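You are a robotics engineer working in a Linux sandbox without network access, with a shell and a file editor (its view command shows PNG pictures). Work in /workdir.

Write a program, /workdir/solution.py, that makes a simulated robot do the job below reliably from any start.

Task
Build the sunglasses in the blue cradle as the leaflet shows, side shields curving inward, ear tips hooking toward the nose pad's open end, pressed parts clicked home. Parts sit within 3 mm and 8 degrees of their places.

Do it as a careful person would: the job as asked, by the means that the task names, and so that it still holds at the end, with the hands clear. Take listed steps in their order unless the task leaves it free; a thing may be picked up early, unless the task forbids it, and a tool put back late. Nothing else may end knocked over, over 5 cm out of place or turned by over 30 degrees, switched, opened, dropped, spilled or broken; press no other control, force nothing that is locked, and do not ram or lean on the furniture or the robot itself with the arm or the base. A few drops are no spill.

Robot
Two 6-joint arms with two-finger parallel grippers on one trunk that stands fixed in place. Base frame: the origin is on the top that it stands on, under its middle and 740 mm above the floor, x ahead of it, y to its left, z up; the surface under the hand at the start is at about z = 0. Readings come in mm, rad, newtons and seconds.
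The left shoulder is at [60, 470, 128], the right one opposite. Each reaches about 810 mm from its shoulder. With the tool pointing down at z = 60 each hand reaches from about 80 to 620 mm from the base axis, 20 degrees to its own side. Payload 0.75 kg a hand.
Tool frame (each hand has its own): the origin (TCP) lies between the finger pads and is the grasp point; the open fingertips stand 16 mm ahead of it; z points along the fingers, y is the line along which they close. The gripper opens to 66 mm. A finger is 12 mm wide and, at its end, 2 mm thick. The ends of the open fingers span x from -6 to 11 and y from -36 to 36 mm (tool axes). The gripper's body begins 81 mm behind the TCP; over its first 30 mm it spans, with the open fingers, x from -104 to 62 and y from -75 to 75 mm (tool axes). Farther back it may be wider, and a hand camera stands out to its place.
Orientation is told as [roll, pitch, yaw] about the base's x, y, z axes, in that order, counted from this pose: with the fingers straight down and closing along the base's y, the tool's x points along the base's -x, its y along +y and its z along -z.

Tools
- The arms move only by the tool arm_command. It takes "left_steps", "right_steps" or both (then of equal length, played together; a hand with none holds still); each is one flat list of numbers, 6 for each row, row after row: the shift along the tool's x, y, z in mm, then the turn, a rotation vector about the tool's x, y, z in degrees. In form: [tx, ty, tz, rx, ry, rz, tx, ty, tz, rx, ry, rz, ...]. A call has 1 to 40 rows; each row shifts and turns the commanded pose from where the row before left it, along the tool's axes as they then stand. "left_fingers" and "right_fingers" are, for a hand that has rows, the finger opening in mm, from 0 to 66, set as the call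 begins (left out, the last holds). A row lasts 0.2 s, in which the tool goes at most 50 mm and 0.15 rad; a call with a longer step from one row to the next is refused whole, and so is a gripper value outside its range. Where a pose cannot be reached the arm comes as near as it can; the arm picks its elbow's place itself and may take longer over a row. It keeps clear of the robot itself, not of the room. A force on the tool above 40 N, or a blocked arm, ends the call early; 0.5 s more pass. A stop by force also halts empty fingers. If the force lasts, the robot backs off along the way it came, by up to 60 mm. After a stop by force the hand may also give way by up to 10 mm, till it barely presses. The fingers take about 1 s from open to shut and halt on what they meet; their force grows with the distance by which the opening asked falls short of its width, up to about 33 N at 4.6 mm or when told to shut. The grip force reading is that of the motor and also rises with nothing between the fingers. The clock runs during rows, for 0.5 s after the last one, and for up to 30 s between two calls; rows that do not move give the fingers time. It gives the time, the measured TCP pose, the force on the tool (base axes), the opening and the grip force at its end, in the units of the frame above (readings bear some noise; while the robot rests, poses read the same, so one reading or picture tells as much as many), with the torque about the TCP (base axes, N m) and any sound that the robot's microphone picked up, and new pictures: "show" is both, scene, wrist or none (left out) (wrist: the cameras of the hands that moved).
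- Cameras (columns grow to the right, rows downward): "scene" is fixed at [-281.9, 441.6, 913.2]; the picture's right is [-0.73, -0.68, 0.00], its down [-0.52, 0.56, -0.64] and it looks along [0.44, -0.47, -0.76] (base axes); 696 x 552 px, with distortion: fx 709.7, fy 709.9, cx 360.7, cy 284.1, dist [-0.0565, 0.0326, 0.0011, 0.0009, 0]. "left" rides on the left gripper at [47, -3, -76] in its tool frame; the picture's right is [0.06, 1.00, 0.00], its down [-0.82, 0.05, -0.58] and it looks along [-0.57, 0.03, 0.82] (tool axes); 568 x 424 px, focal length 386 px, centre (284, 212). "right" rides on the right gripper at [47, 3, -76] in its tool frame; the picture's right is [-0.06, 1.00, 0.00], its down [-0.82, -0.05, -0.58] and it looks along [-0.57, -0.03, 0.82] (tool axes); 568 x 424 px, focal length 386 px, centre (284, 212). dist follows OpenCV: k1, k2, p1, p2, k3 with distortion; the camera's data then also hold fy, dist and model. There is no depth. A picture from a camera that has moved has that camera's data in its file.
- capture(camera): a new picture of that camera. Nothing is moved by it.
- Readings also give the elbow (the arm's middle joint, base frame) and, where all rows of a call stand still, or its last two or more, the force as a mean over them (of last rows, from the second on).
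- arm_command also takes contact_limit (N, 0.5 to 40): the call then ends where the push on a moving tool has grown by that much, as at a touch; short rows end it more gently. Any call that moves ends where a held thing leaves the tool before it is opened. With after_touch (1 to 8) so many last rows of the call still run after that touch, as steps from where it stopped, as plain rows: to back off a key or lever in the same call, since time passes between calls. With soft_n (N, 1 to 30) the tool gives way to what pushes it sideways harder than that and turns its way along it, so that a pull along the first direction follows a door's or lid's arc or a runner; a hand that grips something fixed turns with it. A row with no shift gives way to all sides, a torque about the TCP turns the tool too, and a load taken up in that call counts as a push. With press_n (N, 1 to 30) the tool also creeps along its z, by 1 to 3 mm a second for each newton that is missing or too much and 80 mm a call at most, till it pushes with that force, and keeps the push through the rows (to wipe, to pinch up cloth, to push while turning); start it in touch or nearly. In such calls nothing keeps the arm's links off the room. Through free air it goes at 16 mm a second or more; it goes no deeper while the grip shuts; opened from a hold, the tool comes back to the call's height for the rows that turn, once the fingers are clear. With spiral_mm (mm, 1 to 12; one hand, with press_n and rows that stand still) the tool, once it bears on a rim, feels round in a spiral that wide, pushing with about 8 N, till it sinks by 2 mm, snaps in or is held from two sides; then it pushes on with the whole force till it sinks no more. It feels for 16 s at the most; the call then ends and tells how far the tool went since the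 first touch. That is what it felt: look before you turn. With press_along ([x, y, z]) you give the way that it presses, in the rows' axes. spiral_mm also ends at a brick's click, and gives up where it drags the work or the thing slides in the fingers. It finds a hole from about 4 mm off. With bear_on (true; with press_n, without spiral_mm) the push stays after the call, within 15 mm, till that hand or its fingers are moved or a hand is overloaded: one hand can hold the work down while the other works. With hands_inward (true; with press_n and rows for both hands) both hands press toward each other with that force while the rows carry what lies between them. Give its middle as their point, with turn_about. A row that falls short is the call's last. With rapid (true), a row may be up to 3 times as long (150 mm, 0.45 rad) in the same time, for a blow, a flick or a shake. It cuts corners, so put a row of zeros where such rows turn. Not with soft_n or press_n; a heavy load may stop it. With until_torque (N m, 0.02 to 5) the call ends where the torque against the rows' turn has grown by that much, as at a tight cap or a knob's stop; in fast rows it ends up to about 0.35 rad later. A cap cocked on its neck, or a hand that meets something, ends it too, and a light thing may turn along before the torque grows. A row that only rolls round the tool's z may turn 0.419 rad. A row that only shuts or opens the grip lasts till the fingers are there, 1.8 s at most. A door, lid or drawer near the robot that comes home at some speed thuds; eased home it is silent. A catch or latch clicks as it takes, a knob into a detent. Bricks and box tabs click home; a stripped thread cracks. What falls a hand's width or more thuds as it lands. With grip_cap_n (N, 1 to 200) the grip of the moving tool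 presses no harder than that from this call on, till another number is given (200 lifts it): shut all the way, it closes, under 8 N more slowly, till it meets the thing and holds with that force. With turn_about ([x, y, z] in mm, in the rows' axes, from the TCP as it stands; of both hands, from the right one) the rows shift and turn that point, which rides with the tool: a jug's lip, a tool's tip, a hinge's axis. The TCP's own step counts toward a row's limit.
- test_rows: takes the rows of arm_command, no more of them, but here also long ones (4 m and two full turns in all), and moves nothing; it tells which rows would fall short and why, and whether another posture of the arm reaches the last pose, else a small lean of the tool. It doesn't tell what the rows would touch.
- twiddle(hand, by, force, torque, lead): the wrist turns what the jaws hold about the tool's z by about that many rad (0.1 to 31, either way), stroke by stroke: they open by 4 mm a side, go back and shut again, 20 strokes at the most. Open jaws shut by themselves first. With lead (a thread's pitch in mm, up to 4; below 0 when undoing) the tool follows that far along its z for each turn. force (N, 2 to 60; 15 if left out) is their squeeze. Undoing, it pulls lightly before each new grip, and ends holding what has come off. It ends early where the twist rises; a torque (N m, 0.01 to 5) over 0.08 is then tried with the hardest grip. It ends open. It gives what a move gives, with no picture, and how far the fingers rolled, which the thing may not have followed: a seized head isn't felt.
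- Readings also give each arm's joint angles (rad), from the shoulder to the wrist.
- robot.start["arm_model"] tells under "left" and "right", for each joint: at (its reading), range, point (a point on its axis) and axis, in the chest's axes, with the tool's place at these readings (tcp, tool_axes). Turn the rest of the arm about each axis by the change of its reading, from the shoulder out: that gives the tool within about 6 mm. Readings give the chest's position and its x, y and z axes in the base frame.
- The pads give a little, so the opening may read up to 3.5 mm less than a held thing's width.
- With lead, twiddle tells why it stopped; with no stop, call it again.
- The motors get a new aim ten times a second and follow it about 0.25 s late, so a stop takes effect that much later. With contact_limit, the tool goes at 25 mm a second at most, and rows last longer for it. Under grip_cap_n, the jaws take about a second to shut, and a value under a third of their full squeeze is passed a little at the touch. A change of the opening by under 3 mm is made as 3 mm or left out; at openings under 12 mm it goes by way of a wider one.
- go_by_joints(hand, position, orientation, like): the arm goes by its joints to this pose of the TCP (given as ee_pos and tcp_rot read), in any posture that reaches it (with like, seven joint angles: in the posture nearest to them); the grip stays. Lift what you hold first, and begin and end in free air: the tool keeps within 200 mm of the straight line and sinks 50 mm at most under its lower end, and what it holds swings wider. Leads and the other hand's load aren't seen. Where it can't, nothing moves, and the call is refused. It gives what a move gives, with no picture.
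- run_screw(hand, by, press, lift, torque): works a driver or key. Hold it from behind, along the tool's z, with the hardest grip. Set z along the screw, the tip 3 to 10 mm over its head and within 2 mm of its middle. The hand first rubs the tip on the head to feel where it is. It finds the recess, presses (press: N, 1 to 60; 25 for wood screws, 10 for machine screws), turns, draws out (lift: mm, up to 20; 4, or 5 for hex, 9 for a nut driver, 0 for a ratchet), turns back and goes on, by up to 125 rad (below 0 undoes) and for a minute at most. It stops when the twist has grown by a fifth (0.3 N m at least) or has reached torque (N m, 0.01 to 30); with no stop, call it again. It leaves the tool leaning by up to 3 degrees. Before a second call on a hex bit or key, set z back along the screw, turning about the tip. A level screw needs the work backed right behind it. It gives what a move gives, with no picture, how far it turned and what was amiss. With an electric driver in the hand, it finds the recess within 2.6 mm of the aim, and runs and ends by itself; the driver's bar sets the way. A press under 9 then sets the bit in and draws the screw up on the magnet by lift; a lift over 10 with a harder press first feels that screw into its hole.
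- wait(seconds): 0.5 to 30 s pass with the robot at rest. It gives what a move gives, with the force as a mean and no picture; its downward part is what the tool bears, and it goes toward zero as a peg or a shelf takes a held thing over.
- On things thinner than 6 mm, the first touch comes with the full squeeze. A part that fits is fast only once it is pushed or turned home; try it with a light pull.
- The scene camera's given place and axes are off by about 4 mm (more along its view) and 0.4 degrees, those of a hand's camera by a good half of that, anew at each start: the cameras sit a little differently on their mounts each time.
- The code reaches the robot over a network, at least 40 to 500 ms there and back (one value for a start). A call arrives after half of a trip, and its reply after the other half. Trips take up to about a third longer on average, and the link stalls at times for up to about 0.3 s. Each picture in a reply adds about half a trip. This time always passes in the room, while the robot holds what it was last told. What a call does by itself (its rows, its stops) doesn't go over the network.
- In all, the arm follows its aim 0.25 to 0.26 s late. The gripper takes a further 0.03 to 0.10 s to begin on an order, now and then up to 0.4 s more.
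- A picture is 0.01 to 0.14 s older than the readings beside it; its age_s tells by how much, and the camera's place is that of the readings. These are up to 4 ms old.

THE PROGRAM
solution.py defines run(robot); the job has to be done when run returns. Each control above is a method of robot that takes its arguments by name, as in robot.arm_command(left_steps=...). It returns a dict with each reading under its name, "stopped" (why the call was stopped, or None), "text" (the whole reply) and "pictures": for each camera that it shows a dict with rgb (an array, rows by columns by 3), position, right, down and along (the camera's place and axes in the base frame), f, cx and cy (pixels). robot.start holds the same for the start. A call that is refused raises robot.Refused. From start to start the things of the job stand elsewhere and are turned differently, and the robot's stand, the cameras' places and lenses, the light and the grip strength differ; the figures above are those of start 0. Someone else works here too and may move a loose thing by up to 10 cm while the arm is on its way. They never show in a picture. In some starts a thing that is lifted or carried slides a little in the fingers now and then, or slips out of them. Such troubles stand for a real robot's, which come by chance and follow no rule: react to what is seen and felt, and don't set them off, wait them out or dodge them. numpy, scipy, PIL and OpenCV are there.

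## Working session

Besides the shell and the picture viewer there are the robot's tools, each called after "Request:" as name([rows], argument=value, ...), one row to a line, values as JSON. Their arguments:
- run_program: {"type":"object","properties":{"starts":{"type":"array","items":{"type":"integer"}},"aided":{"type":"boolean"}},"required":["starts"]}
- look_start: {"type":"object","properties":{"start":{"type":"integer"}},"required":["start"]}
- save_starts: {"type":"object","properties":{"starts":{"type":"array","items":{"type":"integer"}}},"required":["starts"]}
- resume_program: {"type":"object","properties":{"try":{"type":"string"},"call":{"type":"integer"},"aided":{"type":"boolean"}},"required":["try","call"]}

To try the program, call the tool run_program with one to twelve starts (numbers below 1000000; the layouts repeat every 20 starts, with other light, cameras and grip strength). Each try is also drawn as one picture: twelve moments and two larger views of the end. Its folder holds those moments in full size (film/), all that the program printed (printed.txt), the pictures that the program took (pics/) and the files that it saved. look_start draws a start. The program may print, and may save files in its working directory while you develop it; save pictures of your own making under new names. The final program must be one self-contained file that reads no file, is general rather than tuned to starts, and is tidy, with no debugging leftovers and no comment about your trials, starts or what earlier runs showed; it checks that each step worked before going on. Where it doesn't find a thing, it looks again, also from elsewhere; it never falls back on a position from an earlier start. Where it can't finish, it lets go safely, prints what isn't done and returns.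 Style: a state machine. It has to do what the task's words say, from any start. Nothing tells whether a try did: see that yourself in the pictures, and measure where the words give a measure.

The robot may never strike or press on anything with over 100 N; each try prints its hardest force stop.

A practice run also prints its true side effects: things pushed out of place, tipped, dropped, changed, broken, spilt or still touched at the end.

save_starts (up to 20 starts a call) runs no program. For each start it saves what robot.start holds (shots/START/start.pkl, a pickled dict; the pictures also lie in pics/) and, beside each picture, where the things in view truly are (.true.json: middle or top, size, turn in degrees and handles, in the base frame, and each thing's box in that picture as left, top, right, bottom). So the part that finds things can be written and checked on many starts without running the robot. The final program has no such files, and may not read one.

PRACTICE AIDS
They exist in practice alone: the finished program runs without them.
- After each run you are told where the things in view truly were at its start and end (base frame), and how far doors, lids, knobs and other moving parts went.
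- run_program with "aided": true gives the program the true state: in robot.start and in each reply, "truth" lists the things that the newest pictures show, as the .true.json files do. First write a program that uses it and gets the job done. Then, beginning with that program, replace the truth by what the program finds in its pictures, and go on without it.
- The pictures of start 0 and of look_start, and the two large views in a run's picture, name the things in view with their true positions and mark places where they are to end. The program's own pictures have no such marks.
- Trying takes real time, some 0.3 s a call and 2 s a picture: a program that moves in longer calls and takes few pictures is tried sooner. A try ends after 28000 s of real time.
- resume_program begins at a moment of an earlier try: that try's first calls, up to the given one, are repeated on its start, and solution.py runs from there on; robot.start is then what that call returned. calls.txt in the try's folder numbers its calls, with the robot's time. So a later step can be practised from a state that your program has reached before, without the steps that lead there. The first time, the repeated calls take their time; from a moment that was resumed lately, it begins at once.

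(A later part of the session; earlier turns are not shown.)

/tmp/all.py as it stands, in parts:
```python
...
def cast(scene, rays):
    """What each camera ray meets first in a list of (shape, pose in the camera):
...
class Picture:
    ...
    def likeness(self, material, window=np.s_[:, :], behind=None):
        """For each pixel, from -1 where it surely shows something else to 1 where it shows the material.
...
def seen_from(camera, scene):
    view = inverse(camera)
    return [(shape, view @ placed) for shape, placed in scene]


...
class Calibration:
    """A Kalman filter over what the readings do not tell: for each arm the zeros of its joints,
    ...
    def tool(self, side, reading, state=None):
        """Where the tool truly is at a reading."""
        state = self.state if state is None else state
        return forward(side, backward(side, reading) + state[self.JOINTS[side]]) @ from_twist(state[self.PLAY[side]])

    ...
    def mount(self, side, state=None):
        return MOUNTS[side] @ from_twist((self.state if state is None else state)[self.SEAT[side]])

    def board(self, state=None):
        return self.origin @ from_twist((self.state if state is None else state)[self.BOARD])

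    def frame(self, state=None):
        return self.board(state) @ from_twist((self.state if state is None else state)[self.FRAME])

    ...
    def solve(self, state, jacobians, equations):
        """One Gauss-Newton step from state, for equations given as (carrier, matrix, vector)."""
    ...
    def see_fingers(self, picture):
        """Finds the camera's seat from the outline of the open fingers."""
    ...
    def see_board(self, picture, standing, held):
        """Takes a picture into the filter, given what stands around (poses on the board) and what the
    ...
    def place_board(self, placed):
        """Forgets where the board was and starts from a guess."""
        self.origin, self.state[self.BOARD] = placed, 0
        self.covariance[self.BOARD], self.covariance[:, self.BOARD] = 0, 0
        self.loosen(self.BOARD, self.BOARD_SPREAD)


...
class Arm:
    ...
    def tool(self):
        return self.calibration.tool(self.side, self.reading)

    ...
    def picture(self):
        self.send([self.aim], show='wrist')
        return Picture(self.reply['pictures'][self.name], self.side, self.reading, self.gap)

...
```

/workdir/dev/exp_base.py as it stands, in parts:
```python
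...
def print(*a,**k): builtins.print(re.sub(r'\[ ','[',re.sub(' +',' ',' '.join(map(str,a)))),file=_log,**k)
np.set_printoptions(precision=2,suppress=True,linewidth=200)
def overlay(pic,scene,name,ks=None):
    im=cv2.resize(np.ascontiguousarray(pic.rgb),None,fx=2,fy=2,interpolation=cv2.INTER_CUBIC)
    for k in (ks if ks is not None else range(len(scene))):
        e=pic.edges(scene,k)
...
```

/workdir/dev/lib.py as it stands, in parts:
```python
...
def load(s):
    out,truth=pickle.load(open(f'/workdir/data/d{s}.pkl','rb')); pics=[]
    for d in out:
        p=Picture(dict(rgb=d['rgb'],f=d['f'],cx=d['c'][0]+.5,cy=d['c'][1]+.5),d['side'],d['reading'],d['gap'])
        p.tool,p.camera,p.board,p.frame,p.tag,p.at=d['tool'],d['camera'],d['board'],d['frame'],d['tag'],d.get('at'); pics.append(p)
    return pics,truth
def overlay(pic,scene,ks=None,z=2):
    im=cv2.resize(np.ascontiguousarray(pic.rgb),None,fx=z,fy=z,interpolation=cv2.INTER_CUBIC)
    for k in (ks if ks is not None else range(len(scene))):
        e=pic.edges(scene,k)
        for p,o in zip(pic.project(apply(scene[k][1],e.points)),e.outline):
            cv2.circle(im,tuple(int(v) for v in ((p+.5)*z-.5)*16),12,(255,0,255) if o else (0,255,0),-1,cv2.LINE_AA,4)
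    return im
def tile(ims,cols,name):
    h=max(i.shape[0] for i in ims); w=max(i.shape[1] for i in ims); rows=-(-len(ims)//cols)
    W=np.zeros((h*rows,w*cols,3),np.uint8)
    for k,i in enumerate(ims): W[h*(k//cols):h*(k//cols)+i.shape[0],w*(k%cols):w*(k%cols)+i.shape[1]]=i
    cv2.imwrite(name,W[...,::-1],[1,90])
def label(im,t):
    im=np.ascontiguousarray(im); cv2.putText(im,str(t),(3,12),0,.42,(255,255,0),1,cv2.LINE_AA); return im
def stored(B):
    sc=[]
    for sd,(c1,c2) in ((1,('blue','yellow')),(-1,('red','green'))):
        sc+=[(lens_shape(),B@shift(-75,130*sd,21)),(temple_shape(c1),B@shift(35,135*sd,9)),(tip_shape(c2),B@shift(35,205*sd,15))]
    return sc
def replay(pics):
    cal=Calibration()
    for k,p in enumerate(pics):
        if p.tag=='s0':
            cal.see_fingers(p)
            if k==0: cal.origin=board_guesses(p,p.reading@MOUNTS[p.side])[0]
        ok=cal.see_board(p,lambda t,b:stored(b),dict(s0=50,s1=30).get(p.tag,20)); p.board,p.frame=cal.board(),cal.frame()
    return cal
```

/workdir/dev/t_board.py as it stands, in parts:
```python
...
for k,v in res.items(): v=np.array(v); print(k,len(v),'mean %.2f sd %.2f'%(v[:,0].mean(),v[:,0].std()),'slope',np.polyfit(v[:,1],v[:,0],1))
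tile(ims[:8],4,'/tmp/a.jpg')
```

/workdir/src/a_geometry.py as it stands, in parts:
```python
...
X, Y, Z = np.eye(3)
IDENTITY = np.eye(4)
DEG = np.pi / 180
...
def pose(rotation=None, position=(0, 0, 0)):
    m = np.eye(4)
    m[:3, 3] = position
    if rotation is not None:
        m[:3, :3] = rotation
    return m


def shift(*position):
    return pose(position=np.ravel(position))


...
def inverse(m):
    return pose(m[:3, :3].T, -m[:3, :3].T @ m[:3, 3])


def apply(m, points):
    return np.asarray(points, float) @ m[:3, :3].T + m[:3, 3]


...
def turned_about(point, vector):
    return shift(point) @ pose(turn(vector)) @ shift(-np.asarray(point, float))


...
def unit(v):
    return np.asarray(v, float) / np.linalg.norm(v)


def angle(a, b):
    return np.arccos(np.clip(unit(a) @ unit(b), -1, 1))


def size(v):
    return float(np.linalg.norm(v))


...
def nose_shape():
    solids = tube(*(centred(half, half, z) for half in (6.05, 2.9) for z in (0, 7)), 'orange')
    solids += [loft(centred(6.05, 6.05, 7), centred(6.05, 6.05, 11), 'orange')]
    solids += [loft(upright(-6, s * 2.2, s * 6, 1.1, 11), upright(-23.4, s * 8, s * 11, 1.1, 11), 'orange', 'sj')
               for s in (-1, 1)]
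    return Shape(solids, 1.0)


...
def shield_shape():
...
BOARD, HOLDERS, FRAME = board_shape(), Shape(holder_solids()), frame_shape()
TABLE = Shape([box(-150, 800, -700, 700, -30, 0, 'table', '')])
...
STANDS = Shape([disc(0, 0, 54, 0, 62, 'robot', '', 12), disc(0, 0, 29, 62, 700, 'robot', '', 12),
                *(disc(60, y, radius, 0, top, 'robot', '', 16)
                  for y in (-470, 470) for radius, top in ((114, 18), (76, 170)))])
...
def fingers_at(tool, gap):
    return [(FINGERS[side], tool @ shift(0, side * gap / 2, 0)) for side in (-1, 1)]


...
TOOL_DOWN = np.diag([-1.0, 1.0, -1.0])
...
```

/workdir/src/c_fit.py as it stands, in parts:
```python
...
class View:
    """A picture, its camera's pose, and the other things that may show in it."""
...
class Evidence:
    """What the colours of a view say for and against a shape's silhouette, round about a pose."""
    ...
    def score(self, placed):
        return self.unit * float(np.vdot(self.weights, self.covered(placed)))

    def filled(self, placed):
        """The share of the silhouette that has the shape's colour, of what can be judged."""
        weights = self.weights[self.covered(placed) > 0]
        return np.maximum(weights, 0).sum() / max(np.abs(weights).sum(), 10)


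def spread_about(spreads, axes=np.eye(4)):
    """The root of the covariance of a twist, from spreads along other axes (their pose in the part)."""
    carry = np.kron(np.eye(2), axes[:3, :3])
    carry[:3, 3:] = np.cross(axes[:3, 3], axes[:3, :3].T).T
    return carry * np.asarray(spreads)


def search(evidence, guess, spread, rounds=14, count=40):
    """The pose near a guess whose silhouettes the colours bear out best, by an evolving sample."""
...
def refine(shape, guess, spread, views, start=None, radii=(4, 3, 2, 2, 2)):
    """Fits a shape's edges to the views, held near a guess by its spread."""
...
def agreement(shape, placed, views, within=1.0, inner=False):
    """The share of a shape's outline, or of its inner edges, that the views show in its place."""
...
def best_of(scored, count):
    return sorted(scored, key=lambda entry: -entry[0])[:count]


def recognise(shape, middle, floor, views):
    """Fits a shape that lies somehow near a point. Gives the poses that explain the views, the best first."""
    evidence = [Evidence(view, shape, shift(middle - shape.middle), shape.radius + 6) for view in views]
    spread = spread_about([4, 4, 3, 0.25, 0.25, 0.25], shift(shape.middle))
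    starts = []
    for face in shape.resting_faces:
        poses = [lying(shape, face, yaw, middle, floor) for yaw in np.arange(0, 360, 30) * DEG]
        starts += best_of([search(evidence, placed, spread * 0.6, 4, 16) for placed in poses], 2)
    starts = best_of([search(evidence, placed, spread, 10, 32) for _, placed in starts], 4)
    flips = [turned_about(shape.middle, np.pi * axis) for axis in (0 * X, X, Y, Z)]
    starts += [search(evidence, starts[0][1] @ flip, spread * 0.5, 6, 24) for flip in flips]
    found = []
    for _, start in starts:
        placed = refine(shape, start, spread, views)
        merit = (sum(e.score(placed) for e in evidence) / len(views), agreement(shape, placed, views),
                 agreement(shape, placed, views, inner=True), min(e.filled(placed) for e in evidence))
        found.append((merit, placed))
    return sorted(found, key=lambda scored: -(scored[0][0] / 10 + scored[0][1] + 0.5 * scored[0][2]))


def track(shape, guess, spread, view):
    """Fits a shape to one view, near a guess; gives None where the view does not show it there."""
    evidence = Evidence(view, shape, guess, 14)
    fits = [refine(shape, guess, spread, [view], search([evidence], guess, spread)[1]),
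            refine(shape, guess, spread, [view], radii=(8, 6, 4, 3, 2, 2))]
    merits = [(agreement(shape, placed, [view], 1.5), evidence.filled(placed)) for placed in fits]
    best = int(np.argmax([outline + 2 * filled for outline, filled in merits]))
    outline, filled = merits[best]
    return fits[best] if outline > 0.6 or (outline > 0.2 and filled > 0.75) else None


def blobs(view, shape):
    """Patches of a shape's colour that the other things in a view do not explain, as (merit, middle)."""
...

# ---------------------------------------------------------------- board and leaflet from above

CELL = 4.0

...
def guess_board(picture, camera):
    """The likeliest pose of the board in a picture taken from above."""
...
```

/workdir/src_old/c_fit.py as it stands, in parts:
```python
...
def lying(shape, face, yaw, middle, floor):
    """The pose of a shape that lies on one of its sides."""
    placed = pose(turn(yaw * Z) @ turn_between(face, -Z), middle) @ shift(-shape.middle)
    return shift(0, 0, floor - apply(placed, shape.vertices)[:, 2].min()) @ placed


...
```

View /workdir/start0/pics/000_scene.png

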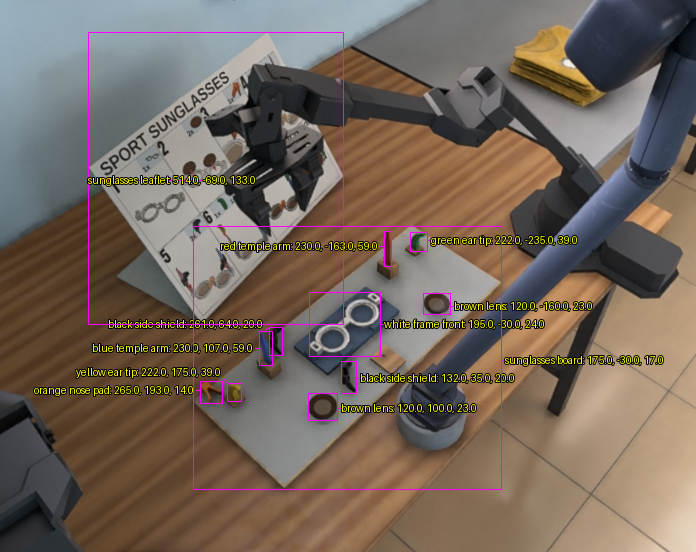

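```bash
cd /workdir && cat dev/t_rec.py && echo ------- && cat dev/t_plan.py && echo ------- && cat dev/mk_loose.py && python3 -c "
exec(open('dev/lib.py').read())
pics,truth=load(14)
for p in pics: print(p.tag,p.side,p.tool[:3,3],p.at,p.gap)
print(type(truth)); print(truth if not isinstance(truth,dict) else list(truth.items())[:20])
"; ls shots | head -30; cat dev/mont.py dev/crop.py
```

```text
import os; os.environ['OMP_NUM_THREADS']=os.environ['OPENBLAS_NUM_THREADS']='1'
exec(open('/workdir/dev/lib.py').read())
cv2.setNumThreads(1); ims=[]; rng=np.random.default_rng(1)
for s in eval(sys.argv[1]):
    pics,truth=load(s); replay(pics); y0=np.mean([t['centre'][1] for t in truth if 'lens' in t['name']])
    close=[p for p in pics if p.at is not None]
    for p,q in zip(close[::2],close[1::2]):
        t=min(truth,key=lambda t:size(t['centre']-p.at)); sh=shield_shape() if 'shield' in t['name'] else nose_shape()
        views=[]
        for x in (p,q):
            B=x.board; sc=[(BOARD,B),(FRAME,x.frame),(TABLE,np.eye(4)),(STANDS,np.eye(4)),*fingers_at(x.tool,x.gap)]
            for sd,(c1,c2) in ((1,('blue','yellow')),(-1,('red','green'))):
                sc+=[(lens_shape(),B@shift(-75,130*sd,21)),(temple_shape(c1),B@shift(35,135*sd,9)),(tip_shape(c2),B@shift(35,205*sd,15))]
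            views.append(View(x,inverse(B)@x.camera,[(a,inverse(B)@b) for a,b in sc]))
        c=p.at-[195,y0,0]; floor=9 if (-120<c[0]<80 and abs(c[1])<250) else 0
        t0=time.time(); found=recognise(sh,c+np.r_[rng.normal(0,2.5,2),0],floor,views); m,P=found[0]
        alt=[f for f in found if size(turn_vector(f[1][:3,:3].T@P[:3,:3]))>.3]
        V=apply(P,sh.vertices)
        print(s,t['name'][-6:],'err',apply(P,sh.middle)-c,'tilt %.0f/%d'%(angle(P[:3,2],Z)/DEG,t['tilt']),'dyaw %.0f'%((np.arctan2(P[1,0],P[0,0])/DEG-t['yaw']-90+180)%360-180),'low %.1f'%V[:,2].min(),np.array(m),np.array(alt[0][0]) if alt else '','%.1fs'%(time.time()-t0),flush=True)
        for v in views:
            sc=seen_from(v.camera,[(sh,P)]+v.others); im=overlay(v.picture,sc,[0]); u=(v.picture.project(apply(sc[0][1],[sh.middle]))[0]*2).astype(int)
            ims.append(label(im[u[1]-90:u[1]+90,u[0]-90:u[0]+90][::-1,::-1],s))
tile(ims,10,sys.argv[2])
-------
import os; os.environ['OMP_NUM_THREADS']=os.environ['OPENBLAS_NUM_THREADS']='1'
exec(open('/workdir/dev/lib.py').read())
class R:
    def __init__(s,n): s.start=pickle.load(open(f'/workdir/shots/{n}/start.pkl','rb'))
def build(n):
    pics,truth=load(n); W=World(R(n)); y0=np.mean([t['centre'][1] for t in truth if 'lens' in t['name']]); W.calibration.origin=shift(195,y0,0); W.board_found=True
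    for a in W.arms: a.reading=pose(tool_rotation(0),(260,400*a.side,230))
    lf=[t for t in truth if 'leaflet' in t['name']][0]; W.furniture.append((LEAFLET,pose(turn((lf['yaw']+90)*DEG*Z),(*lf['centre'][:2],0))))
    for p in W.parts:
        if p.store is not None: p.carrier,p.local=W.board,p.store
    L=pickle.load(open('/workdir/data/loose.pkl','rb'))[n]
    sh=sorted([m for k,m in L if k=='shield'],key=lambda m:-m[1,3])
    for p,m in zip([p for p in W.parts if 'shield' in p.name],sh): p.carrier,p.local=W.board,m
    p=W.parts[2]; p.carrier,p.local=W.board,[m for k,m in L if k=='nose'][0]
    return W
def tilt(t): return angle(t[:3,2],-Z)
def show(W,p,pl,dt):
    a,b=p.placed@pl.grasp.hand,pl.target@pl.grasp.hand
    return f"{p.name}:{pl.arm.name[0]} {'xyz'[np.abs(pl.grasp.pinch.axis).argmax()]}{pl.grasp.pinch.width:.0f} t{tilt(a)/DEG:.0f}>{tilt(b)/DEG:.0f} c{pl.cost:.0f}"+(f" [{dt:.0f}s]" if dt>1.5 else '')+('' if pl.symmetry is not None else f" REST tilt {angle(pl.target[:3,2],Z)/DEG:.0f}")+(' SYM' if pl.symmetry is not None and pl.symmetry is not p.kind.symmetries[0] else '')
if __name__=='__main__':
  for n in eval(sys.argv[1]):
    W=build(n); out=[]
    for p in W.parts:
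        for k in range(4):
            t0=time.time(); pl=W.plan(p,p.placed,W.picks(p,p.placed))
            if not pl: out.append(p.name+':NONE'); break
            out.append(show(W,p,pl,time.time()-t0))
            if pl.symmetry is not None: break
            p.ride(W.board,pl.settled)
        p.carrier,p.local=W.frame,p.place
    print(n,' | '.join(out).replace('left ','l').replace('right ','r').replace(' temple','').replace(' ear tip','').replace(' pad',''),flush=True)
-------
import os; os.environ['OMP_NUM_THREADS']=os.environ['OPENBLAS_NUM_THREADS']='1'
exec(open('/workdir/dev/lib.py').read().replace('/src/','/src_old/'))
out={}
for s in range(20):
    pics,truth=load(s); replay(pics); y0=np.mean([t['centre'][1] for t in truth if 'lens' in t['name']]); out[s]=[]
    close=[p for p in pics if p.at is not None]
    for p,q in zip(close[::2],close[1::2]):
        t=min(truth,key=lambda t:size(t['centre']-p.at)); sh=shield_shape() if 'shield' in t['name'] else nose_shape()
        views=[View(x,inverse(x.board)@x.camera,[(a,inverse(x.board)@b) for a,b in [(BOARD,x.board),(FRAME,x.frame),(TABLE,np.eye(4)),(STANDS,np.eye(4)),*fingers_at(x.tool,x.gap),*stored(x.board)]]) for x in (p,q)]
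        c=p.at-[195,y0,0]; floor=9 if (-120<c[0]<80 and abs(c[1])<250) else 0
        out[s].append(('shield' if 'shield' in t['name'] else 'nose',recognise(sh,c,floor,views)[0][1]))
pickle.dump(out,open('/workdir/data/loose.pkl','wb'))
s0 1 [187.17  85.82 250.5 ] None 65.9
s1 1 [177.24 276.54 257.65] None 65.9
shield0 1 [ 71.54 235.11 165.69] [134. 221.  20.] 65.9
shield1 1 [113.17 263.04 148.29] [134. 221.  20.] 65.9
s0 -1 [178.52 -84.52 254.82] None 65.9
s1 -1 [ 179.08 -267.01  259.23] None 65.9
shield0 -1 [  81.29 -276.19  168.28] [ 147. -274.   20.] 65.9
shield1 -1 [ 165.09 -365.85  150.8 ] [ 147. -274.   20.] 65.9
pad0 -1 [ 166.52 -131.69  161.47] [ 235. -126.   14.] 65.9
pad1 -1 [ 245.53 -216.91  138.92] [ 235. -126.   14.] 65.9
<class 'list'>
[{'name': 'black side shield', 'centre': [134.0, 221.0, 20.0], 'size': [18.0, 49.0, 22.0], 'yaw': -37.0, 'tilt': 0, 'foot_top_z': [9.0, 31.0]}, {'name': 'black side shield', 'centre': [147.0, -274.0, 20.0], 'size': [18.0, 49.0, 22.0], 'yaw': 64.0, 'tilt': 0, 'foot_top_z': [9.0, 31.0]}, {'name': 'brown lens', 'centre': [120.0, 100.0, 23.0], 'size': [42.0, 42.0, 4.0], 'yaw': -90.0, 'tilt': 0, 'foot_top_z': [21.0, 25.0]}, {'name': 'red temple arm', 'centre': [230.0, -163.0, 59.0], 'size': [5.0, 12.0, 101.0], 'yaw': -90.0, 'tilt': 2, 'foot_top_z': [9.0, 110.0]}, {'name': 'yellow ear tip', 'centre': [222.0, 175.0, 39.0], 'size': [9.0, 30.0, 48.0], 'yaw': -90.0, 'tilt': 0, 'foot_top_z': [15.0, 63.0]}, {'name': 'brown lens', 'centre': [120.0, -160.0, 23.0], 'size': [42.0, 42.0, 4.0], 'yaw': -90.0, 'tilt': 0, 'foot_top_z': [21.0, 25.0]}, {'name': 'blue temple arm', 'centre': [230.0, 107.0, 59.0], 'size': [5.0, 12.0, 101.0], 'yaw': -90.0, 'tilt': 2, 'foot_top_z': [9.0, 110.0]}, {'name': 'green ear tip', 'centre': [222.0, -235.0, 39.0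], 'size': [9.0, 30.0, 48.0], 'yaw': -90.0, 'tilt': 0, 'foot_top_z': [15.0, 63.0]}, {'name': 'orange nose pad', 'centre': [235.0, -126.0, 14.0], 'size': [22.0, 30.0, 11.0], 'yaw': 93.0, 'tilt': 2, 'foot_top_z': [8.0, 20.0]}, {'name': 'white frame front', 'centre': [195.0, -30.0, 24.0], 'size': [144.0, 53.0, 13.0], 'yaw': -90.0, 'tilt': 0, 'foot_top_z': [17.0, 30.0]}, {'name': 'sunglasses board', 'centre': [175.0, -30.0, 17.0], 'size': [500.0, 200.0, 33.0], 'yaw': -90.0, 'tilt': 0, 'foot_top_z': [0.0, 33.0]}, {'name': 'sunglasses leaflet', 'centre': [513.0, 7.0, 133.0], 'size': [420.0, 193.0, 265.0], 'yaw': -84.0, 'tilt': 0, 'foot_top_z': [0.0, 265.0]}]
0
1
10
11
12
13
14
15
16
17
18
19
2
3
4
5
6
7
8
9
import sys
from PIL import Image, ImageDraw
# usage: mont.py out cols scale rot180 files...
out,cols,sc,rot=sys.argv[1],int(sys.argv[2]),float(sys.argv[3]),int(sys.argv[4])
ims=[]
for f in sys.argv[5:]:
    im=Image.open(f).convert('RGB')
    if rot: im=im.rotate(180)
    im=im.resize((int(im.width*sc),int(im.height*sc)),Image.BICUBIC)
    ImageDraw.Draw(im).text((4,4),f.split('/')[-1],fill=(255,255,0))
    ims.append(im)
w=max(i.width for i in ims);h=max(i.height for i in ims)
rows=(len(ims)+cols-1)//cols
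W=Image.new('RGB',(w*cols,h*rows))
for k,i in enumerate(ims): W.paste(i,(w*(k%cols),h*(k//cols)))
W.save(out)
import sys
from PIL import Image, ImageDraw
# usage: crop.py out cols scale rot180 file:x0,y0,x1,y1 ...
out,cols,sc,rot=sys.argv[1],int(sys.argv[2]),float(sys.argv[3]),int(sys.argv[4])
ims=[]
for a in sys.argv[5:]:
    f,b=a.split(':'); b=[int(v) for v in b.split(',')]
    im=Image.open(f).convert('RGB')
    if rot: im=im.rotate(180)
    im=im.crop(b)
    im=im.resize((int(im.width*sc),int(im.height*sc)),Image.BICUBIC)
    ImageDraw.Draw(im).text((4,4),f.split('/')[-1],fill=(255,0,255))
    ims.append(im)
w=max(i.width for i in ims);h=max(i.height for i in ims)
rows=(len(ims)+cols-1)//cols
W=Image.new('RGB',(w*cols,h*rows))
for k,i in enumerate(ims): W.paste(i,(w*(k%cols),h*(k//cols)))
W.save(out)
```

```bash
cd /workdir && python3 - <<'EOF'
import re
p='src/c_fit.py'; s=open(p).read()
old=s[s.index("def recognise("):s.index("def track(")]
new='''def recognise(shape, middle, floors, views):
    """Fits a shape that lies somehow near a point, at one of some heights. Gives the pose that explains
    the views best, or None where it explains them badly, and its lead over the best other way to lie."""
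    evidence = [Evidence(view, shape, shift(middle - shape.middle), shape.radius + 6) for view in views]
    spread = spread_about([4, 4, 3, 0.25, 0.25, 0.25], shift(shape.middle))
    starts = []
    for face, floor in itertools.product(shape.resting_faces, floors):
        poses = [lying(shape, face, yaw, middle, floor) for yaw in np.arange(0, 360, 30) * DEG]
        starts += best_of([search(evidence, placed, spread * 0.6, 4, 16) for placed in poses], 2)
    starts = best_of([search(evidence, placed, spread, 10, 32) for _, placed in best_of(starts, 12)], 4)
    flips = [turned_about(shape.middle, np.pi * axis) for axis in (0 * X, X, Y, Z)]
    starts += [search(evidence, starts[0][1] @ flip, spread * 0.5, 6, 24) for flip in flips]
    fits = [refine(shape, start, spread, views) for _, start in starts]
    merits = [sum(e.score(placed) for e in evidence) / len(views) / 10 + agreement(shape, placed, views)
              + 0.5 * agreement(shape, placed, views, inner=True) for placed in fits]
    best = fits[np.argmax(merits)]
    rivals = [merit for merit, placed in zip(merits, fits) if apart(shape, best, placed) > 3]
    shown = borne_out(agreement(shape, best, views, 1.5), np.median([e.filled(best) for e in evidence]))
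    return best if shown else None, max(merits) - max(rivals, default=0)


def apart(shape, here, there):
    """How far a shape at one pose stands out from itself at another."""
    return np.linalg.norm(apply(here, shape.points)[:, None] - apply(there, shape.points), axis=2).min(1).max()


def borne_out(outline, filled):
    """Whether these shares of a shape's outline and of its colour show that it is there."""
    return outline > 0.6 or (outline > 0.2 and filled > 0.75)


'''
s=s.replace(old,new)
s=s.replace('''    outline, filled = merits[best]
    return fits[best] if outline > 0.6 or (outline > 0.2 and filled > 0.75) else None
''','''    return fits[best] if borne_out(*merits[best]) else None
''')
s=s.replace('''

# ---------------------------------------------------------------- board and leaflet from above''','''

def sightings(shape, views):
    """The points at which views show a shape's colour unexplained, the best attested first."""
    found = [(merit, point, view) for view in views for merit, point in blobs(view, shape)]
    points = []
    while found:
        first = best_of(found, 1)[0][1]
        group = [entry for entry in found if size(entry[1] - first) < shape.radius]
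        found = [entry for entry in found if size(entry[1] - first) >= shape.radius]
        matrix, vector = 0.02 * np.eye(3), 0.02 * first
        for merit, point, view in group:
            ray = unit(point - view.camera[:3, 3])
            across = merit * (np.eye(3) - np.outer(ray, ray))
            matrix, vector = matrix + across, vector + across @ point
        points.append((sum(merit for merit, _, _ in group), np.linalg.solve(matrix, vector)))
    return [point for _, point in best_of(points, len(points))]


# ---------------------------------------------------------------- board and leaflet from above''')
open(p,'w').write(s)

p='dev/lib.py'; s=open(p).read()
s=s[:s.index("def replay")]+'''def replay(pics):
    cal=Calibration()
    for k,p in enumerate(pics):
        if p.tag=='s0':
            cal.see_fingers(p)
            if k==0: cal.place_board(guess_board(p,cal.tool(p.side,p.reading)@cal.mount(p.side)))
        cal.see_board(p,stored(IDENTITY),[]); p.board,p.frame=cal.board(),cal.frame(); p.mount=cal.mount(p.side)
    return cal
def view_of(p,extra=()):
    B=p.board
    return View(p,p.camera,[(BOARD,IDENTITY),(FRAME,inverse(B)@p.frame),(TABLE,inverse(B)),(STANDS,inverse(B)),*fingers_at(p.camera@inverse(p.mount),p.gap),*stored(IDENTITY),*extra])
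'''
open(p,'w').write(s)
EOF
cat > dev/t_find.py <<'EOF'
import os; os.environ['OMP_NUM_THREADS']=os.environ['OPENBLAS_NUM_THREADS']='1'
exec(open('/workdir/dev/lib.py').read())
cv2.setNumThreads(1); ims=[]
SH,NO=shield_shape(),nose_shape()
for s in eval(sys.argv[1]):
    pics,truth=load(s); t0=time.time(); replay(pics); y0=np.mean([t['centre'][1] for t in truth if 'lens' in t['name']])
    print(s,'shows',''.join(str(int(p.shows_board)) for p in pics),'board',pics[-1].board[:2,3]-[195,y0],'%.1fs'%(time.time()-t0))
    far=[view_of(p) for p in pics if p.at is None]
    for sh,key in ((SH,'shield'),(NO,'nose')):
        tr=[np.array(t['centre'])-[195,y0,0] for t in truth if key in t['name']]
        t0=time.time(); pts=sightings(sh,far)
        print('  ',key,[ (round(min(size(p-t) for t in tr)),) if min(size(p-t) for t in tr)<25 else tuple(p.round().astype(int).tolist()) for p in pts],'%.1fs'%(time.time()-t0))
    close=[p for p in pics if p.at is not None]
    for p,q in zip(close[::2],close[1::2]):
        t=min(truth,key=lambda t:size(t['centre']-p.at)); sh=SH if 'shield' in t['name'] else NO
        views=[view_of(p),view_of(q)]; c=p.at-[195,y0,0]
        pts=sightings(sh,views); mid=min(pts,key=lambda m:size(m-c)) if pts else c+99
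        fixed=[(BOARD,IDENTITY),(TABLE,IDENTITY)]
        fl=sorted({round(max(500-cast(seen_from(pose(TOOL_DOWN,(mid[0]+dx,mid[1]+dy,500)),fixed),Z[None])[0][0],0)) for dx,dy in ((0,0),(12,0),(-12,0),(0,12),(0,-12))})
        t0=time.time(); P,lead=recognise(sh,mid,[f for f in fl if f<mid[2]],views)
        if P is None: print('     ',t['name'][-6:],'NONE',mid-c,fl); continue
        print('     ',t['name'][-6:],'blob',(mid-c).round(),fl,'err',(apply(P,sh.middle)-c).round(1),'tilt %.0f/%d'%(angle(P[:3,2],Z)/DEG,t['tilt']),'dyaw %.0f'%((np.arctan2(P[1,0],P[0,0])/DEG-t['yaw']-90+180)%360-180),'lead %.2f out %.2f'%(lead,agreement(sh,P,views,1.5)),'%.1fs'%(time.time()-t0),flush=True)
EOF
(python3 dev/t_find.py "range(0,10)" > /tmp/f0.txt 2>&1 &  python3 dev/t_find.py "range(10,20)" > /tmp/f1.txt 2>&1; wait); cat /tmp/f0.txt /tmp/f1.txt | sed 's/  */ /g'
```

```text
0 shows 1111111111 board [-1.81 0.83] 1.6s
 shield [(11,), (10,)] 0.5s
 nose [(4,), (-135, -328, 24), (-112, -329, 21), (-155, 378, 21), (-72, 394, 21)] 0.1s
 shield blob [2. 3. 2.] [9] err [-0.3 0.4 0.1] tilt 1/0 dyaw -0 lead 0.57 out 0.97 1.3s
 shield blob [ 0. 2. -0.] [8, 9] err [-0.2 -0.3 -0.2] tilt 1/0 dyaw 0 lead 0.60 out 1.00 1.8s
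 se pad blob [2. 1. 3.] [0, 9] err [0.5 0.3 0.1] tilt 2/2 dyaw -0 lead 0.22 out 0.57 2.2s
1 shows 1111111111 board [ 0.39 -0.27] 1.5s
 shield [(4,), (12,)] 0.4s
 nose [(1,)] 0.1s
 se pad blob [2. 0. 3.] [0, 8, 9] err [0.1 0.5 0.5] tilt 3/3 dyaw -0 lead 0.26 out 0.76 2.7s
 shield blob [ 1. -0. 1.] [0, 9] err [-0.1 -0.4 0. ] tilt 0/0 dyaw -0 lead 0.81 out 1.00 1.8s
 shield blob [1. 0. 1.] [9] err [ 0.3 -0.4 0.2] tilt 0/0 dyaw 0 lead 0.61 out 1.00 1.4s
2 shows 1111111111 board [-2.09 -1.06] 1.2s
 shield [(2,), (5,), (151, -20, 28), (161, 129, 17), (147, 81, 24), (172, -87, 18), (157, 190, 12), (174, 166, 9), (166, 30, 9), (173, -129, 9), (169, 232, 9)] 0.5s
 nose [(6,), (174, 28, 6), (173, 4, 6)] 0.1s
 shield blob [1. 0. 1.] [8, 9] err [-0.6 0.3 0.2] tilt 1/0 dyaw -0 lead 0.52 out 0.99 1.7s
 shield blob [-1. -1. 1.] [0] err [0.6 0.2 0.6] tilt 117/118 dyaw -180 lead 1.00 out 0.99 1.1s
 se pad blob [-1. 2. 2.] [9] err [-0.4 0.5 0.6] tilt 1/2 dyaw -0 lead 0.22 out 0.96 1.6s
3 shows 1111111111 board [ 3.48 -1.22] 1.2s
 shield [(7,), (12,), (163, 278, 9)] 0.4s
 nose [(8,), (-84, -124, 30)] 0.1s
 shield blob [ 0. 1. -3.] [0, 9] err [-0.4 -0.1 0.5] tilt 0/0 dyaw 0 lead 0.69 out 0.96 1.6s
 se pad blob [ 1. 1. -0.] [0, 9] err [-0.1 0.2 -0.2] tilt 27/28 dyaw 3 lead 0.28 out 0.62 2.0s
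 shield blob [ 2. 0. -1.] [9] err [-0.3 0.1 0.2] tilt 0/0 dyaw -0 lead 0.71 out 0.97 1.2s
4 shows 1111111111 board [4.75 1.26] 1.4s
 shield [(12,), (3,)] 0.4s
 nose [(4,), (-126, -329, 22), (-62, 381, 5), (113, 458, 6), (159, 460, 6), (153, 417, 6), (-167, 330, 6), (-206, 359, 6)] 0.1s
 shield blob [-2. 1. -1.] [8, 9] err [ 0.2 0.1 -0. ] tilt 1/0 dyaw -0 lead 0.66 out 0.98 1.6s
 shield blob [-1. -2. -1.] [0, 9] err [-0.1 -0.3 -0.3] tilt 1/0 dyaw -1 lead 0.52 out 1.00 1.6s
 se pad blob [ 0. -1. 4.] [8, 9] err [-0. 0.2 0.4] tilt 3/2 dyaw 1 lead 0.21 out 0.85 2.0s
5 shows 1111111111 board [2.29 1.48] 1.4s
 shield [(3,), (5,)] 0.4s
 nose [(4,), (-136, -327, 23)] 0.1s
 shield blob [-0. -1. -0.] [0, 8, 9] err [0.7 0.5 0.2] tilt 0/0 dyaw 0 lead 0.64 out 0.95 2.0s
 shield blob [-1. 0. -2.] [0, 9] err [ 0.1 -0.1 0.7] tilt 0/0 dyaw 0 lead 0.63 out 1.00 1.7s
 se pad blob [0. 1. 2.] [9] err [0.4 0.2 0.3] tilt 1/2 dyaw -1 lead 0.22 out 0.86 1.6s
6 shows 1111111111 board [ 1.63 -1.12] 1.1s
 shield [(4,), (3,), (-68, -128, 34), (-67, 126, 24), (173, 152, 9), (37, -121, 18), (-174, 26, 9), (187, -38, 9)] 0.4s
 nose [(3,)] 0.1s
 shield blob [ 2. -0. 0.] [0] err [-0.1 -0.4 0. ] tilt 90/90 dyaw -90 lead 0.87 out 0.96 1.2s
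 se pad blob [ 1. 0. -0.] [0, 9] err [ 0.1 -0.5 -0.1] tilt 33/32 dyaw 4 lead 0.20 out 0.58 2.1s
 shield blob [-1. 1. 4.] [0] err [-0.4 -0.1 0.9] tilt 90/90 dyaw -10 lead 0.84 out 1.00 1.1s
7 shows 1111111111 board [ 4.38 -2.17] 1.3s
 shield [(4,), (4,), (189, -189, 9)] 0.4s
 nose [(2,), (-65, 298, 19)] 0.1s
 shield blob [ 0. 1. -3.] [9] err [-0.6 -0.2 0.4] tilt 0/0 dyaw -0 lead 0.52 out 0.97 1.3s
 se pad blob [-2. -1. -1.] [0, 8] err [-0.8 -0.1 -0.7] tilt 24/24 dyaw -2 lead 0.18 out 0.72 2.1s
 shield blob [-0. 1. 6.] [9] err [-0.1 0.3 0.4] tilt 1/0 dyaw 0 lead 0.53 out 1.00 1.3s
8 shows 1111111100 board [-46.77 -15.25] 1.9s
 shield [(5,), (3,), (71, -39, 18), (61, 26, 18), (-63, 160, 18), (-93, -11, 23), (-67, 131, 34), (242, -152, 9), (-18, 1, 26), (214, 45, 9), (-21, -65, 26), (3, -32, 26), (234, -89, 9), (39, -533, 9), (222, -56, 9), (155, 16, 9), (148, -79, 9), (223, 9, 9), (135, -193, 9)] 0.4s
 nose [(4,), (-9, -152, -8), (129, -146, 6), (110, -134, 6), (-19, -52, 22), (246, -117, 6), (114, -313, 6), (-47, -253, 6), (-83, 164, 15), (110, -283, 6), (9, -304, 6), (-41, -313, 6)] 0.1s
 shield blob [ 2. -1. 2.] [0, 9] err [ 0.1 -0.5 1.3] tilt 1/0 dyaw -1 lead 0.34 out 0.96 1.7s
 shield blob [1. 0. 1.] [9] err [-0.2 0.4 0.2] tilt 0/0 dyaw -0 lead 0.46 out 0.91 1.2s
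 se pad blob [1. 0. 2.] [0, 8] err [-0.6 -0.6 -0.3] tilt 90/90 dyaw 89 lead 0.02 out 0.35 1.9s
9 shows 1111111111 board [ 5.38 -1.41] 1.3s
 shield [(2,), (24,), (171, 26, 19), (190, 75, 9), (178, -81, 9), (35, -122, 21), (182, -168, 9)] 0.4s
 nose [(10,)] 0.1s
 se pad blob [-0. -1. 0.] [0, 8, 9] err [-0.2 -0. 0.1] tilt 2/2 dyaw -0 lead 0.21 out 0.71 2.4s
 shield blob [-1. 2. 1.] [0] err [ 0.3 0.2 -0.9] tilt 91/90 dyaw -42 lead 1.09 out 1.00 1.2s
 shield blob [ -0. 3. -10.] [0, 8] err [ 0.4 0.4 -0.9] tilt 16/18 dyaw -2 lead 0.72 out 0.97 1.1s
10 shows 1111111111 board [ 3.83 -1.9 ] 1.8s
 shield [(10,), (2,), (34, -122, 23), (-173, 73, 9)] 0.5s
 nose [(2,), (-155, 373, 24)] 0.1s
 shield blob [-1. 0. 2.] [9] err [-0.1 -0.3 0.3] tilt 0/0 dyaw 0 lead 0.50 out 1.00 1.3s
 shield blob [ 1. 0. -3.] [0, 9] err [-0.8 0.3 0.3] tilt 0/0 dyaw 0 lead 0.65 out 0.96 1.8s
 se pad blob [ 1. -1. 2.] [0, 8, 9] err [ 0.3 -0.5 0.5] tilt 0/2 dyaw 0 lead 0.22 out 0.80 2.7s
11 shows 1111111111 board [-3.35 -0.47] 1.4s
 shield [(10,), (3,)] 0.4s
 nose [(2,), (-121, -328, 24), (-99, 387, 16), (-49, -499, 24)] 0.1s
 shield blob [-0. 0. 1.] [9] err [ 0.2 -0.7 -0.1] tilt 0/0 dyaw 1 lead 0.68 out 1.00 1.4s
 se pad blob [1. 1. 1.] [9] err [ 0.1 -0.3 0.2] tilt 3/2 dyaw 1 lead 0.23 out 0.89 1.7s
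 shield blob [-1. -0. 1.] [9] err [ 0.5 -0.4 -0.1] tilt 0/0 dyaw 1 lead 0.62 out 1.00 1.3s
12 shows 1111111111 board [-4.36 1.68] 1.4s
 shield [(9,), (4,), (-123, -258, 9), (-125, -301, 9), (-147, -114, 9)] 0.4s
 nose [(4,), (-85, 134, 27), (-151, 71, 19), (-156, -17, 12), (-133, 24, 22)] 0.1s
 shield blob [0. 0. 3.] [9] err [-0.2 0.5 0.2] tilt 1/0 dyaw -0 lead 0.59 out 0.96 1.3s
 se pad blob [1. 2. 1.] [9] err [0.2 0.7 0.7] tilt 2/2 dyaw -1 lead 0.21 out 0.81 1.6s
 shield blob [ 1. 1. -3.] [8, 9] err [-0.5 0.4 0.5] tilt 1/0 dyaw -0 lead 0.66 out 1.00 1.6s
13 shows 1111111111 board [ 2.17 -0.34] 1.4s
 shield [(3,), (14,), (-188, -18, 9), (34, -121, 18), (-158, 3, 9)] 0.4s
 nose [(3,), (-130, 388, 24), (-154, 390, 24), (-153, 78, 19)] 0.1s
 shield blob [ 2. 0. -2.] [9] err [-0.6 -0.2 0.4] tilt 1/0 dyaw -0 lead 0.64 out 1.00 1.2s
 se pad blob [1. 2. 1.] [0, 9] err [-0.1 0.3 0.4] tilt 4/2 dyaw 0 lead 0.23 out 0.83 2.0s
 shield blob [-2. 2. -2.] [8, 9] err [-0.5 0.2 -0.6] tilt 1/0 dyaw 0 lead 0.72 out 0.97 1.6s
14 shows 1111111111 board [3.04 0.46] 1.5s
 shield [(15,), (6,), (-72, 130, 34), (-157, 7, 9), (67, 252, 8), (-69, -111, 34)] 0.4s
 nose [(3,)] 0.1s
 shield NONE [ 15.67 50.82 -11. ] [0]
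 shield blob [-1. 1. 4.] [0, 9] err [-0.7 -0.2 0.8] tilt 0/0 dyaw 0 lead 0.51 out 0.98 1.6s
 se pad blob [ 2. 1. -5.] [9] err [ 0. -0.5 0.1] tilt 2/2 dyaw 1 lead 0.17 out 0.79 1.5s
15 shows 1111111111 board [1.23 2.15] 1.2s
 shield [(5,), (16,), (178, 150, 9)] 0.4s
 nose [(6,), (-98, 389, 14), (-161, 385, 14), (-127, -330, 20), (-134, 375, 18)] 0.1s
 shield blob [ 1. 2. -1.] [9] err [-0.6 0.6 0.5] tilt 0/0 dyaw 0 lead 0.56 out 1.00 1.2s
 se pad blob [ 2. -1. 0.] [0, 8, 9] err [ 0.3 -0.4 -0. ] tilt 2/2 dyaw -0 lead 0.25 out 0.59 2.5s
 shield blob [ 0. -1. 0.] [0, 9] err [-0.5 -0.1 0.7] tilt 19/20 dyaw 4 lead 0.57 out 0.94 1.5s
16 shows 1111111111 board [-2.34 2.68] 1.5s
 shield [(15,), (-71, 130, 34), (4,), (-65, -114, 34), (-170, 81, 9)] 0.4s
 nose [(2,)] 0.1s
 se pad blob [2. 1. 2.] [9] err [0. 0.1 0.6] tilt 4/2 dyaw 0 lead 0.21 out 0.85 1.6s
 shield blob [-2. 1. 2.] [0] err [-0.1 0.3 -0.1] tilt 90/90 dyaw 179 lead 0.79 out 1.00 1.2s
 shield blob [ 0. -2. 1.] [0, 9] err [-0.3 -0.4 0.1] tilt 0/0 dyaw -1 lead 0.51 out 1.00 1.7s
17 shows 1111111111 board [-1.56 -2.89] 1.2s
 shield [(2,), (5,), (163, 242, 9), (190, 131, 9), (195, 218, 9), (-193, 27, 9), (182, 56, 9), (187, 97, 9)] 0.4s
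 nose [(2,), (-124, 339, 24)] 0.1s
 shield blob [ 1. -0. 2.] [0] err [0.1 0.3 0.3] tilt 91/90 dyaw 180 lead 0.80 out 0.85 1.3s
 shield blob [-2. 1. 1.] [0, 9] err [ 0.1 -0.5 -0.7] tilt 1/0 dyaw -0 lead 0.59 out 0.98 1.8s
 se pad blob [ 2. -0. 5.] [9] err [ 0.2 -0.4 0.2] tilt 3/2 dyaw 1 lead 0.27 out 0.74 1.7s
18 shows 1111111111 board [1.52 3.04] 1.3s
 shield [(6,), (2,)] 0.4s
 nose [(4,), (-161, 330, 20)] 0.1s
 shield blob [-1. 0. 3.] [9] err [ 0.2 -0.2 0. ] tilt 2/0 dyaw 0 lead 0.42 out 0.99 1.3s
 se pad blob [2. 0. 2.] [0, 9] err [ 0.4 -0.4 -0.3] tilt 40/39 dyaw -14 lead 0.10 out 0.83 2.1s
 shield blob [-3. 2. 2.] [0, 8] err [-0.7 -0.4 1. ] tilt 16/16 dyaw -1 lead 0.48 out 1.00 1.6s
19 shows 1111111111 board [-2.89 -0.6 ] 1.2s
 shield [(3,), (6,), (187, -90, 9)] 0.4s
 nose [(9,), (-45, 454, 23)] 0.1s
 shield blob [1. 0. 3.] [0] err [0.3 0.5 0.5] tilt 91/90 dyaw -68 lead 0.77 out 0.91 1.1s
 se pad blob [0. 2. 1.] [0, 8] err [-0.6 0.8 0.3] tilt 28/28 dyaw -1 lead 0.19 out 0.66 1.9s
 shield blob [-0. 2. -8.] [9] err [0.2 0.1 0.3] tilt 1/0 dyaw -0 lead 0.46 out 1.00 1.2s
```

```bash
cd /workdir && cat > /tmp/t.py <<'EOF'
exec(open('/workdir/dev/lib.py').read())
ims=[]
pics,truth=load(8)
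of=Calibration.fit_board
def fb(self,picture,standing,held,search):
    r=of(self,picture,standing,held,search); print('   ',picture.tag,search,round(r[0],2),r[1],self.board(r[2])[:2,3]); return r
Calibration.fit_board=fb
replay(pics)
Calibration.fit_board=of
for p in pics[:2]+pics[-6:]:
    v=view_of(p); ims.append(label(overlay(p,seen_from(v.camera,v.others),[0,1],1)[::-1,::-1],p.tag))
pics,truth=load(14); replay(pics)
for p in pics[2:4]:
    v=view_of(p); ims.append(label(overlay(p,seen_from(v.camera,v.others),[0,1],1)[::-1,::-1],p.tag))
    l=p.likeness('black'); ims.append(label(np.dstack([((l+1)*127).astype(np.uint8)]*3)[::-1,::-1],'l'))
tile(ims,4,'/tmp/a.jpg')
EOF
python3 /tmp/t.py
```

```text
    s0 0 0.58 557 [217.42  -4.38]
    s0 24 0.81 543 [195.4  -29.61]
    s1 0 0.35 85 [194.92 -29.61]
    s1 24 0.98 83 [190.86 -31.7 ]
    shield0 0 0.26 518 [189.62 -32.12]
    shield0 24 0.96 482 [171.65 -37.31]
    shield1 0 0.87 219 [169.4  -37.51]
    shield0 0 0.91 487 [165.03 -39.06]
    shield1 0 0.84 849 [157.73 -41.84]
    pad0 0 1.0 107 [157.1  -41.95]
    pad1 0 0.84 440 [148.23 -45.25]
    s0 0 0.11 688 [146.84 -45.56]
    s0 24 0.12 519 [141.54 -46.68]
    s0 50 0.21 659 [164.87 -42.8 ]
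    s1 0 0.07 199 [147.09 -45.51]
    s1 24 0.19 223 [146.44 -45.68]
    s1 50 0.14 158 [144.71 -42.41]
```

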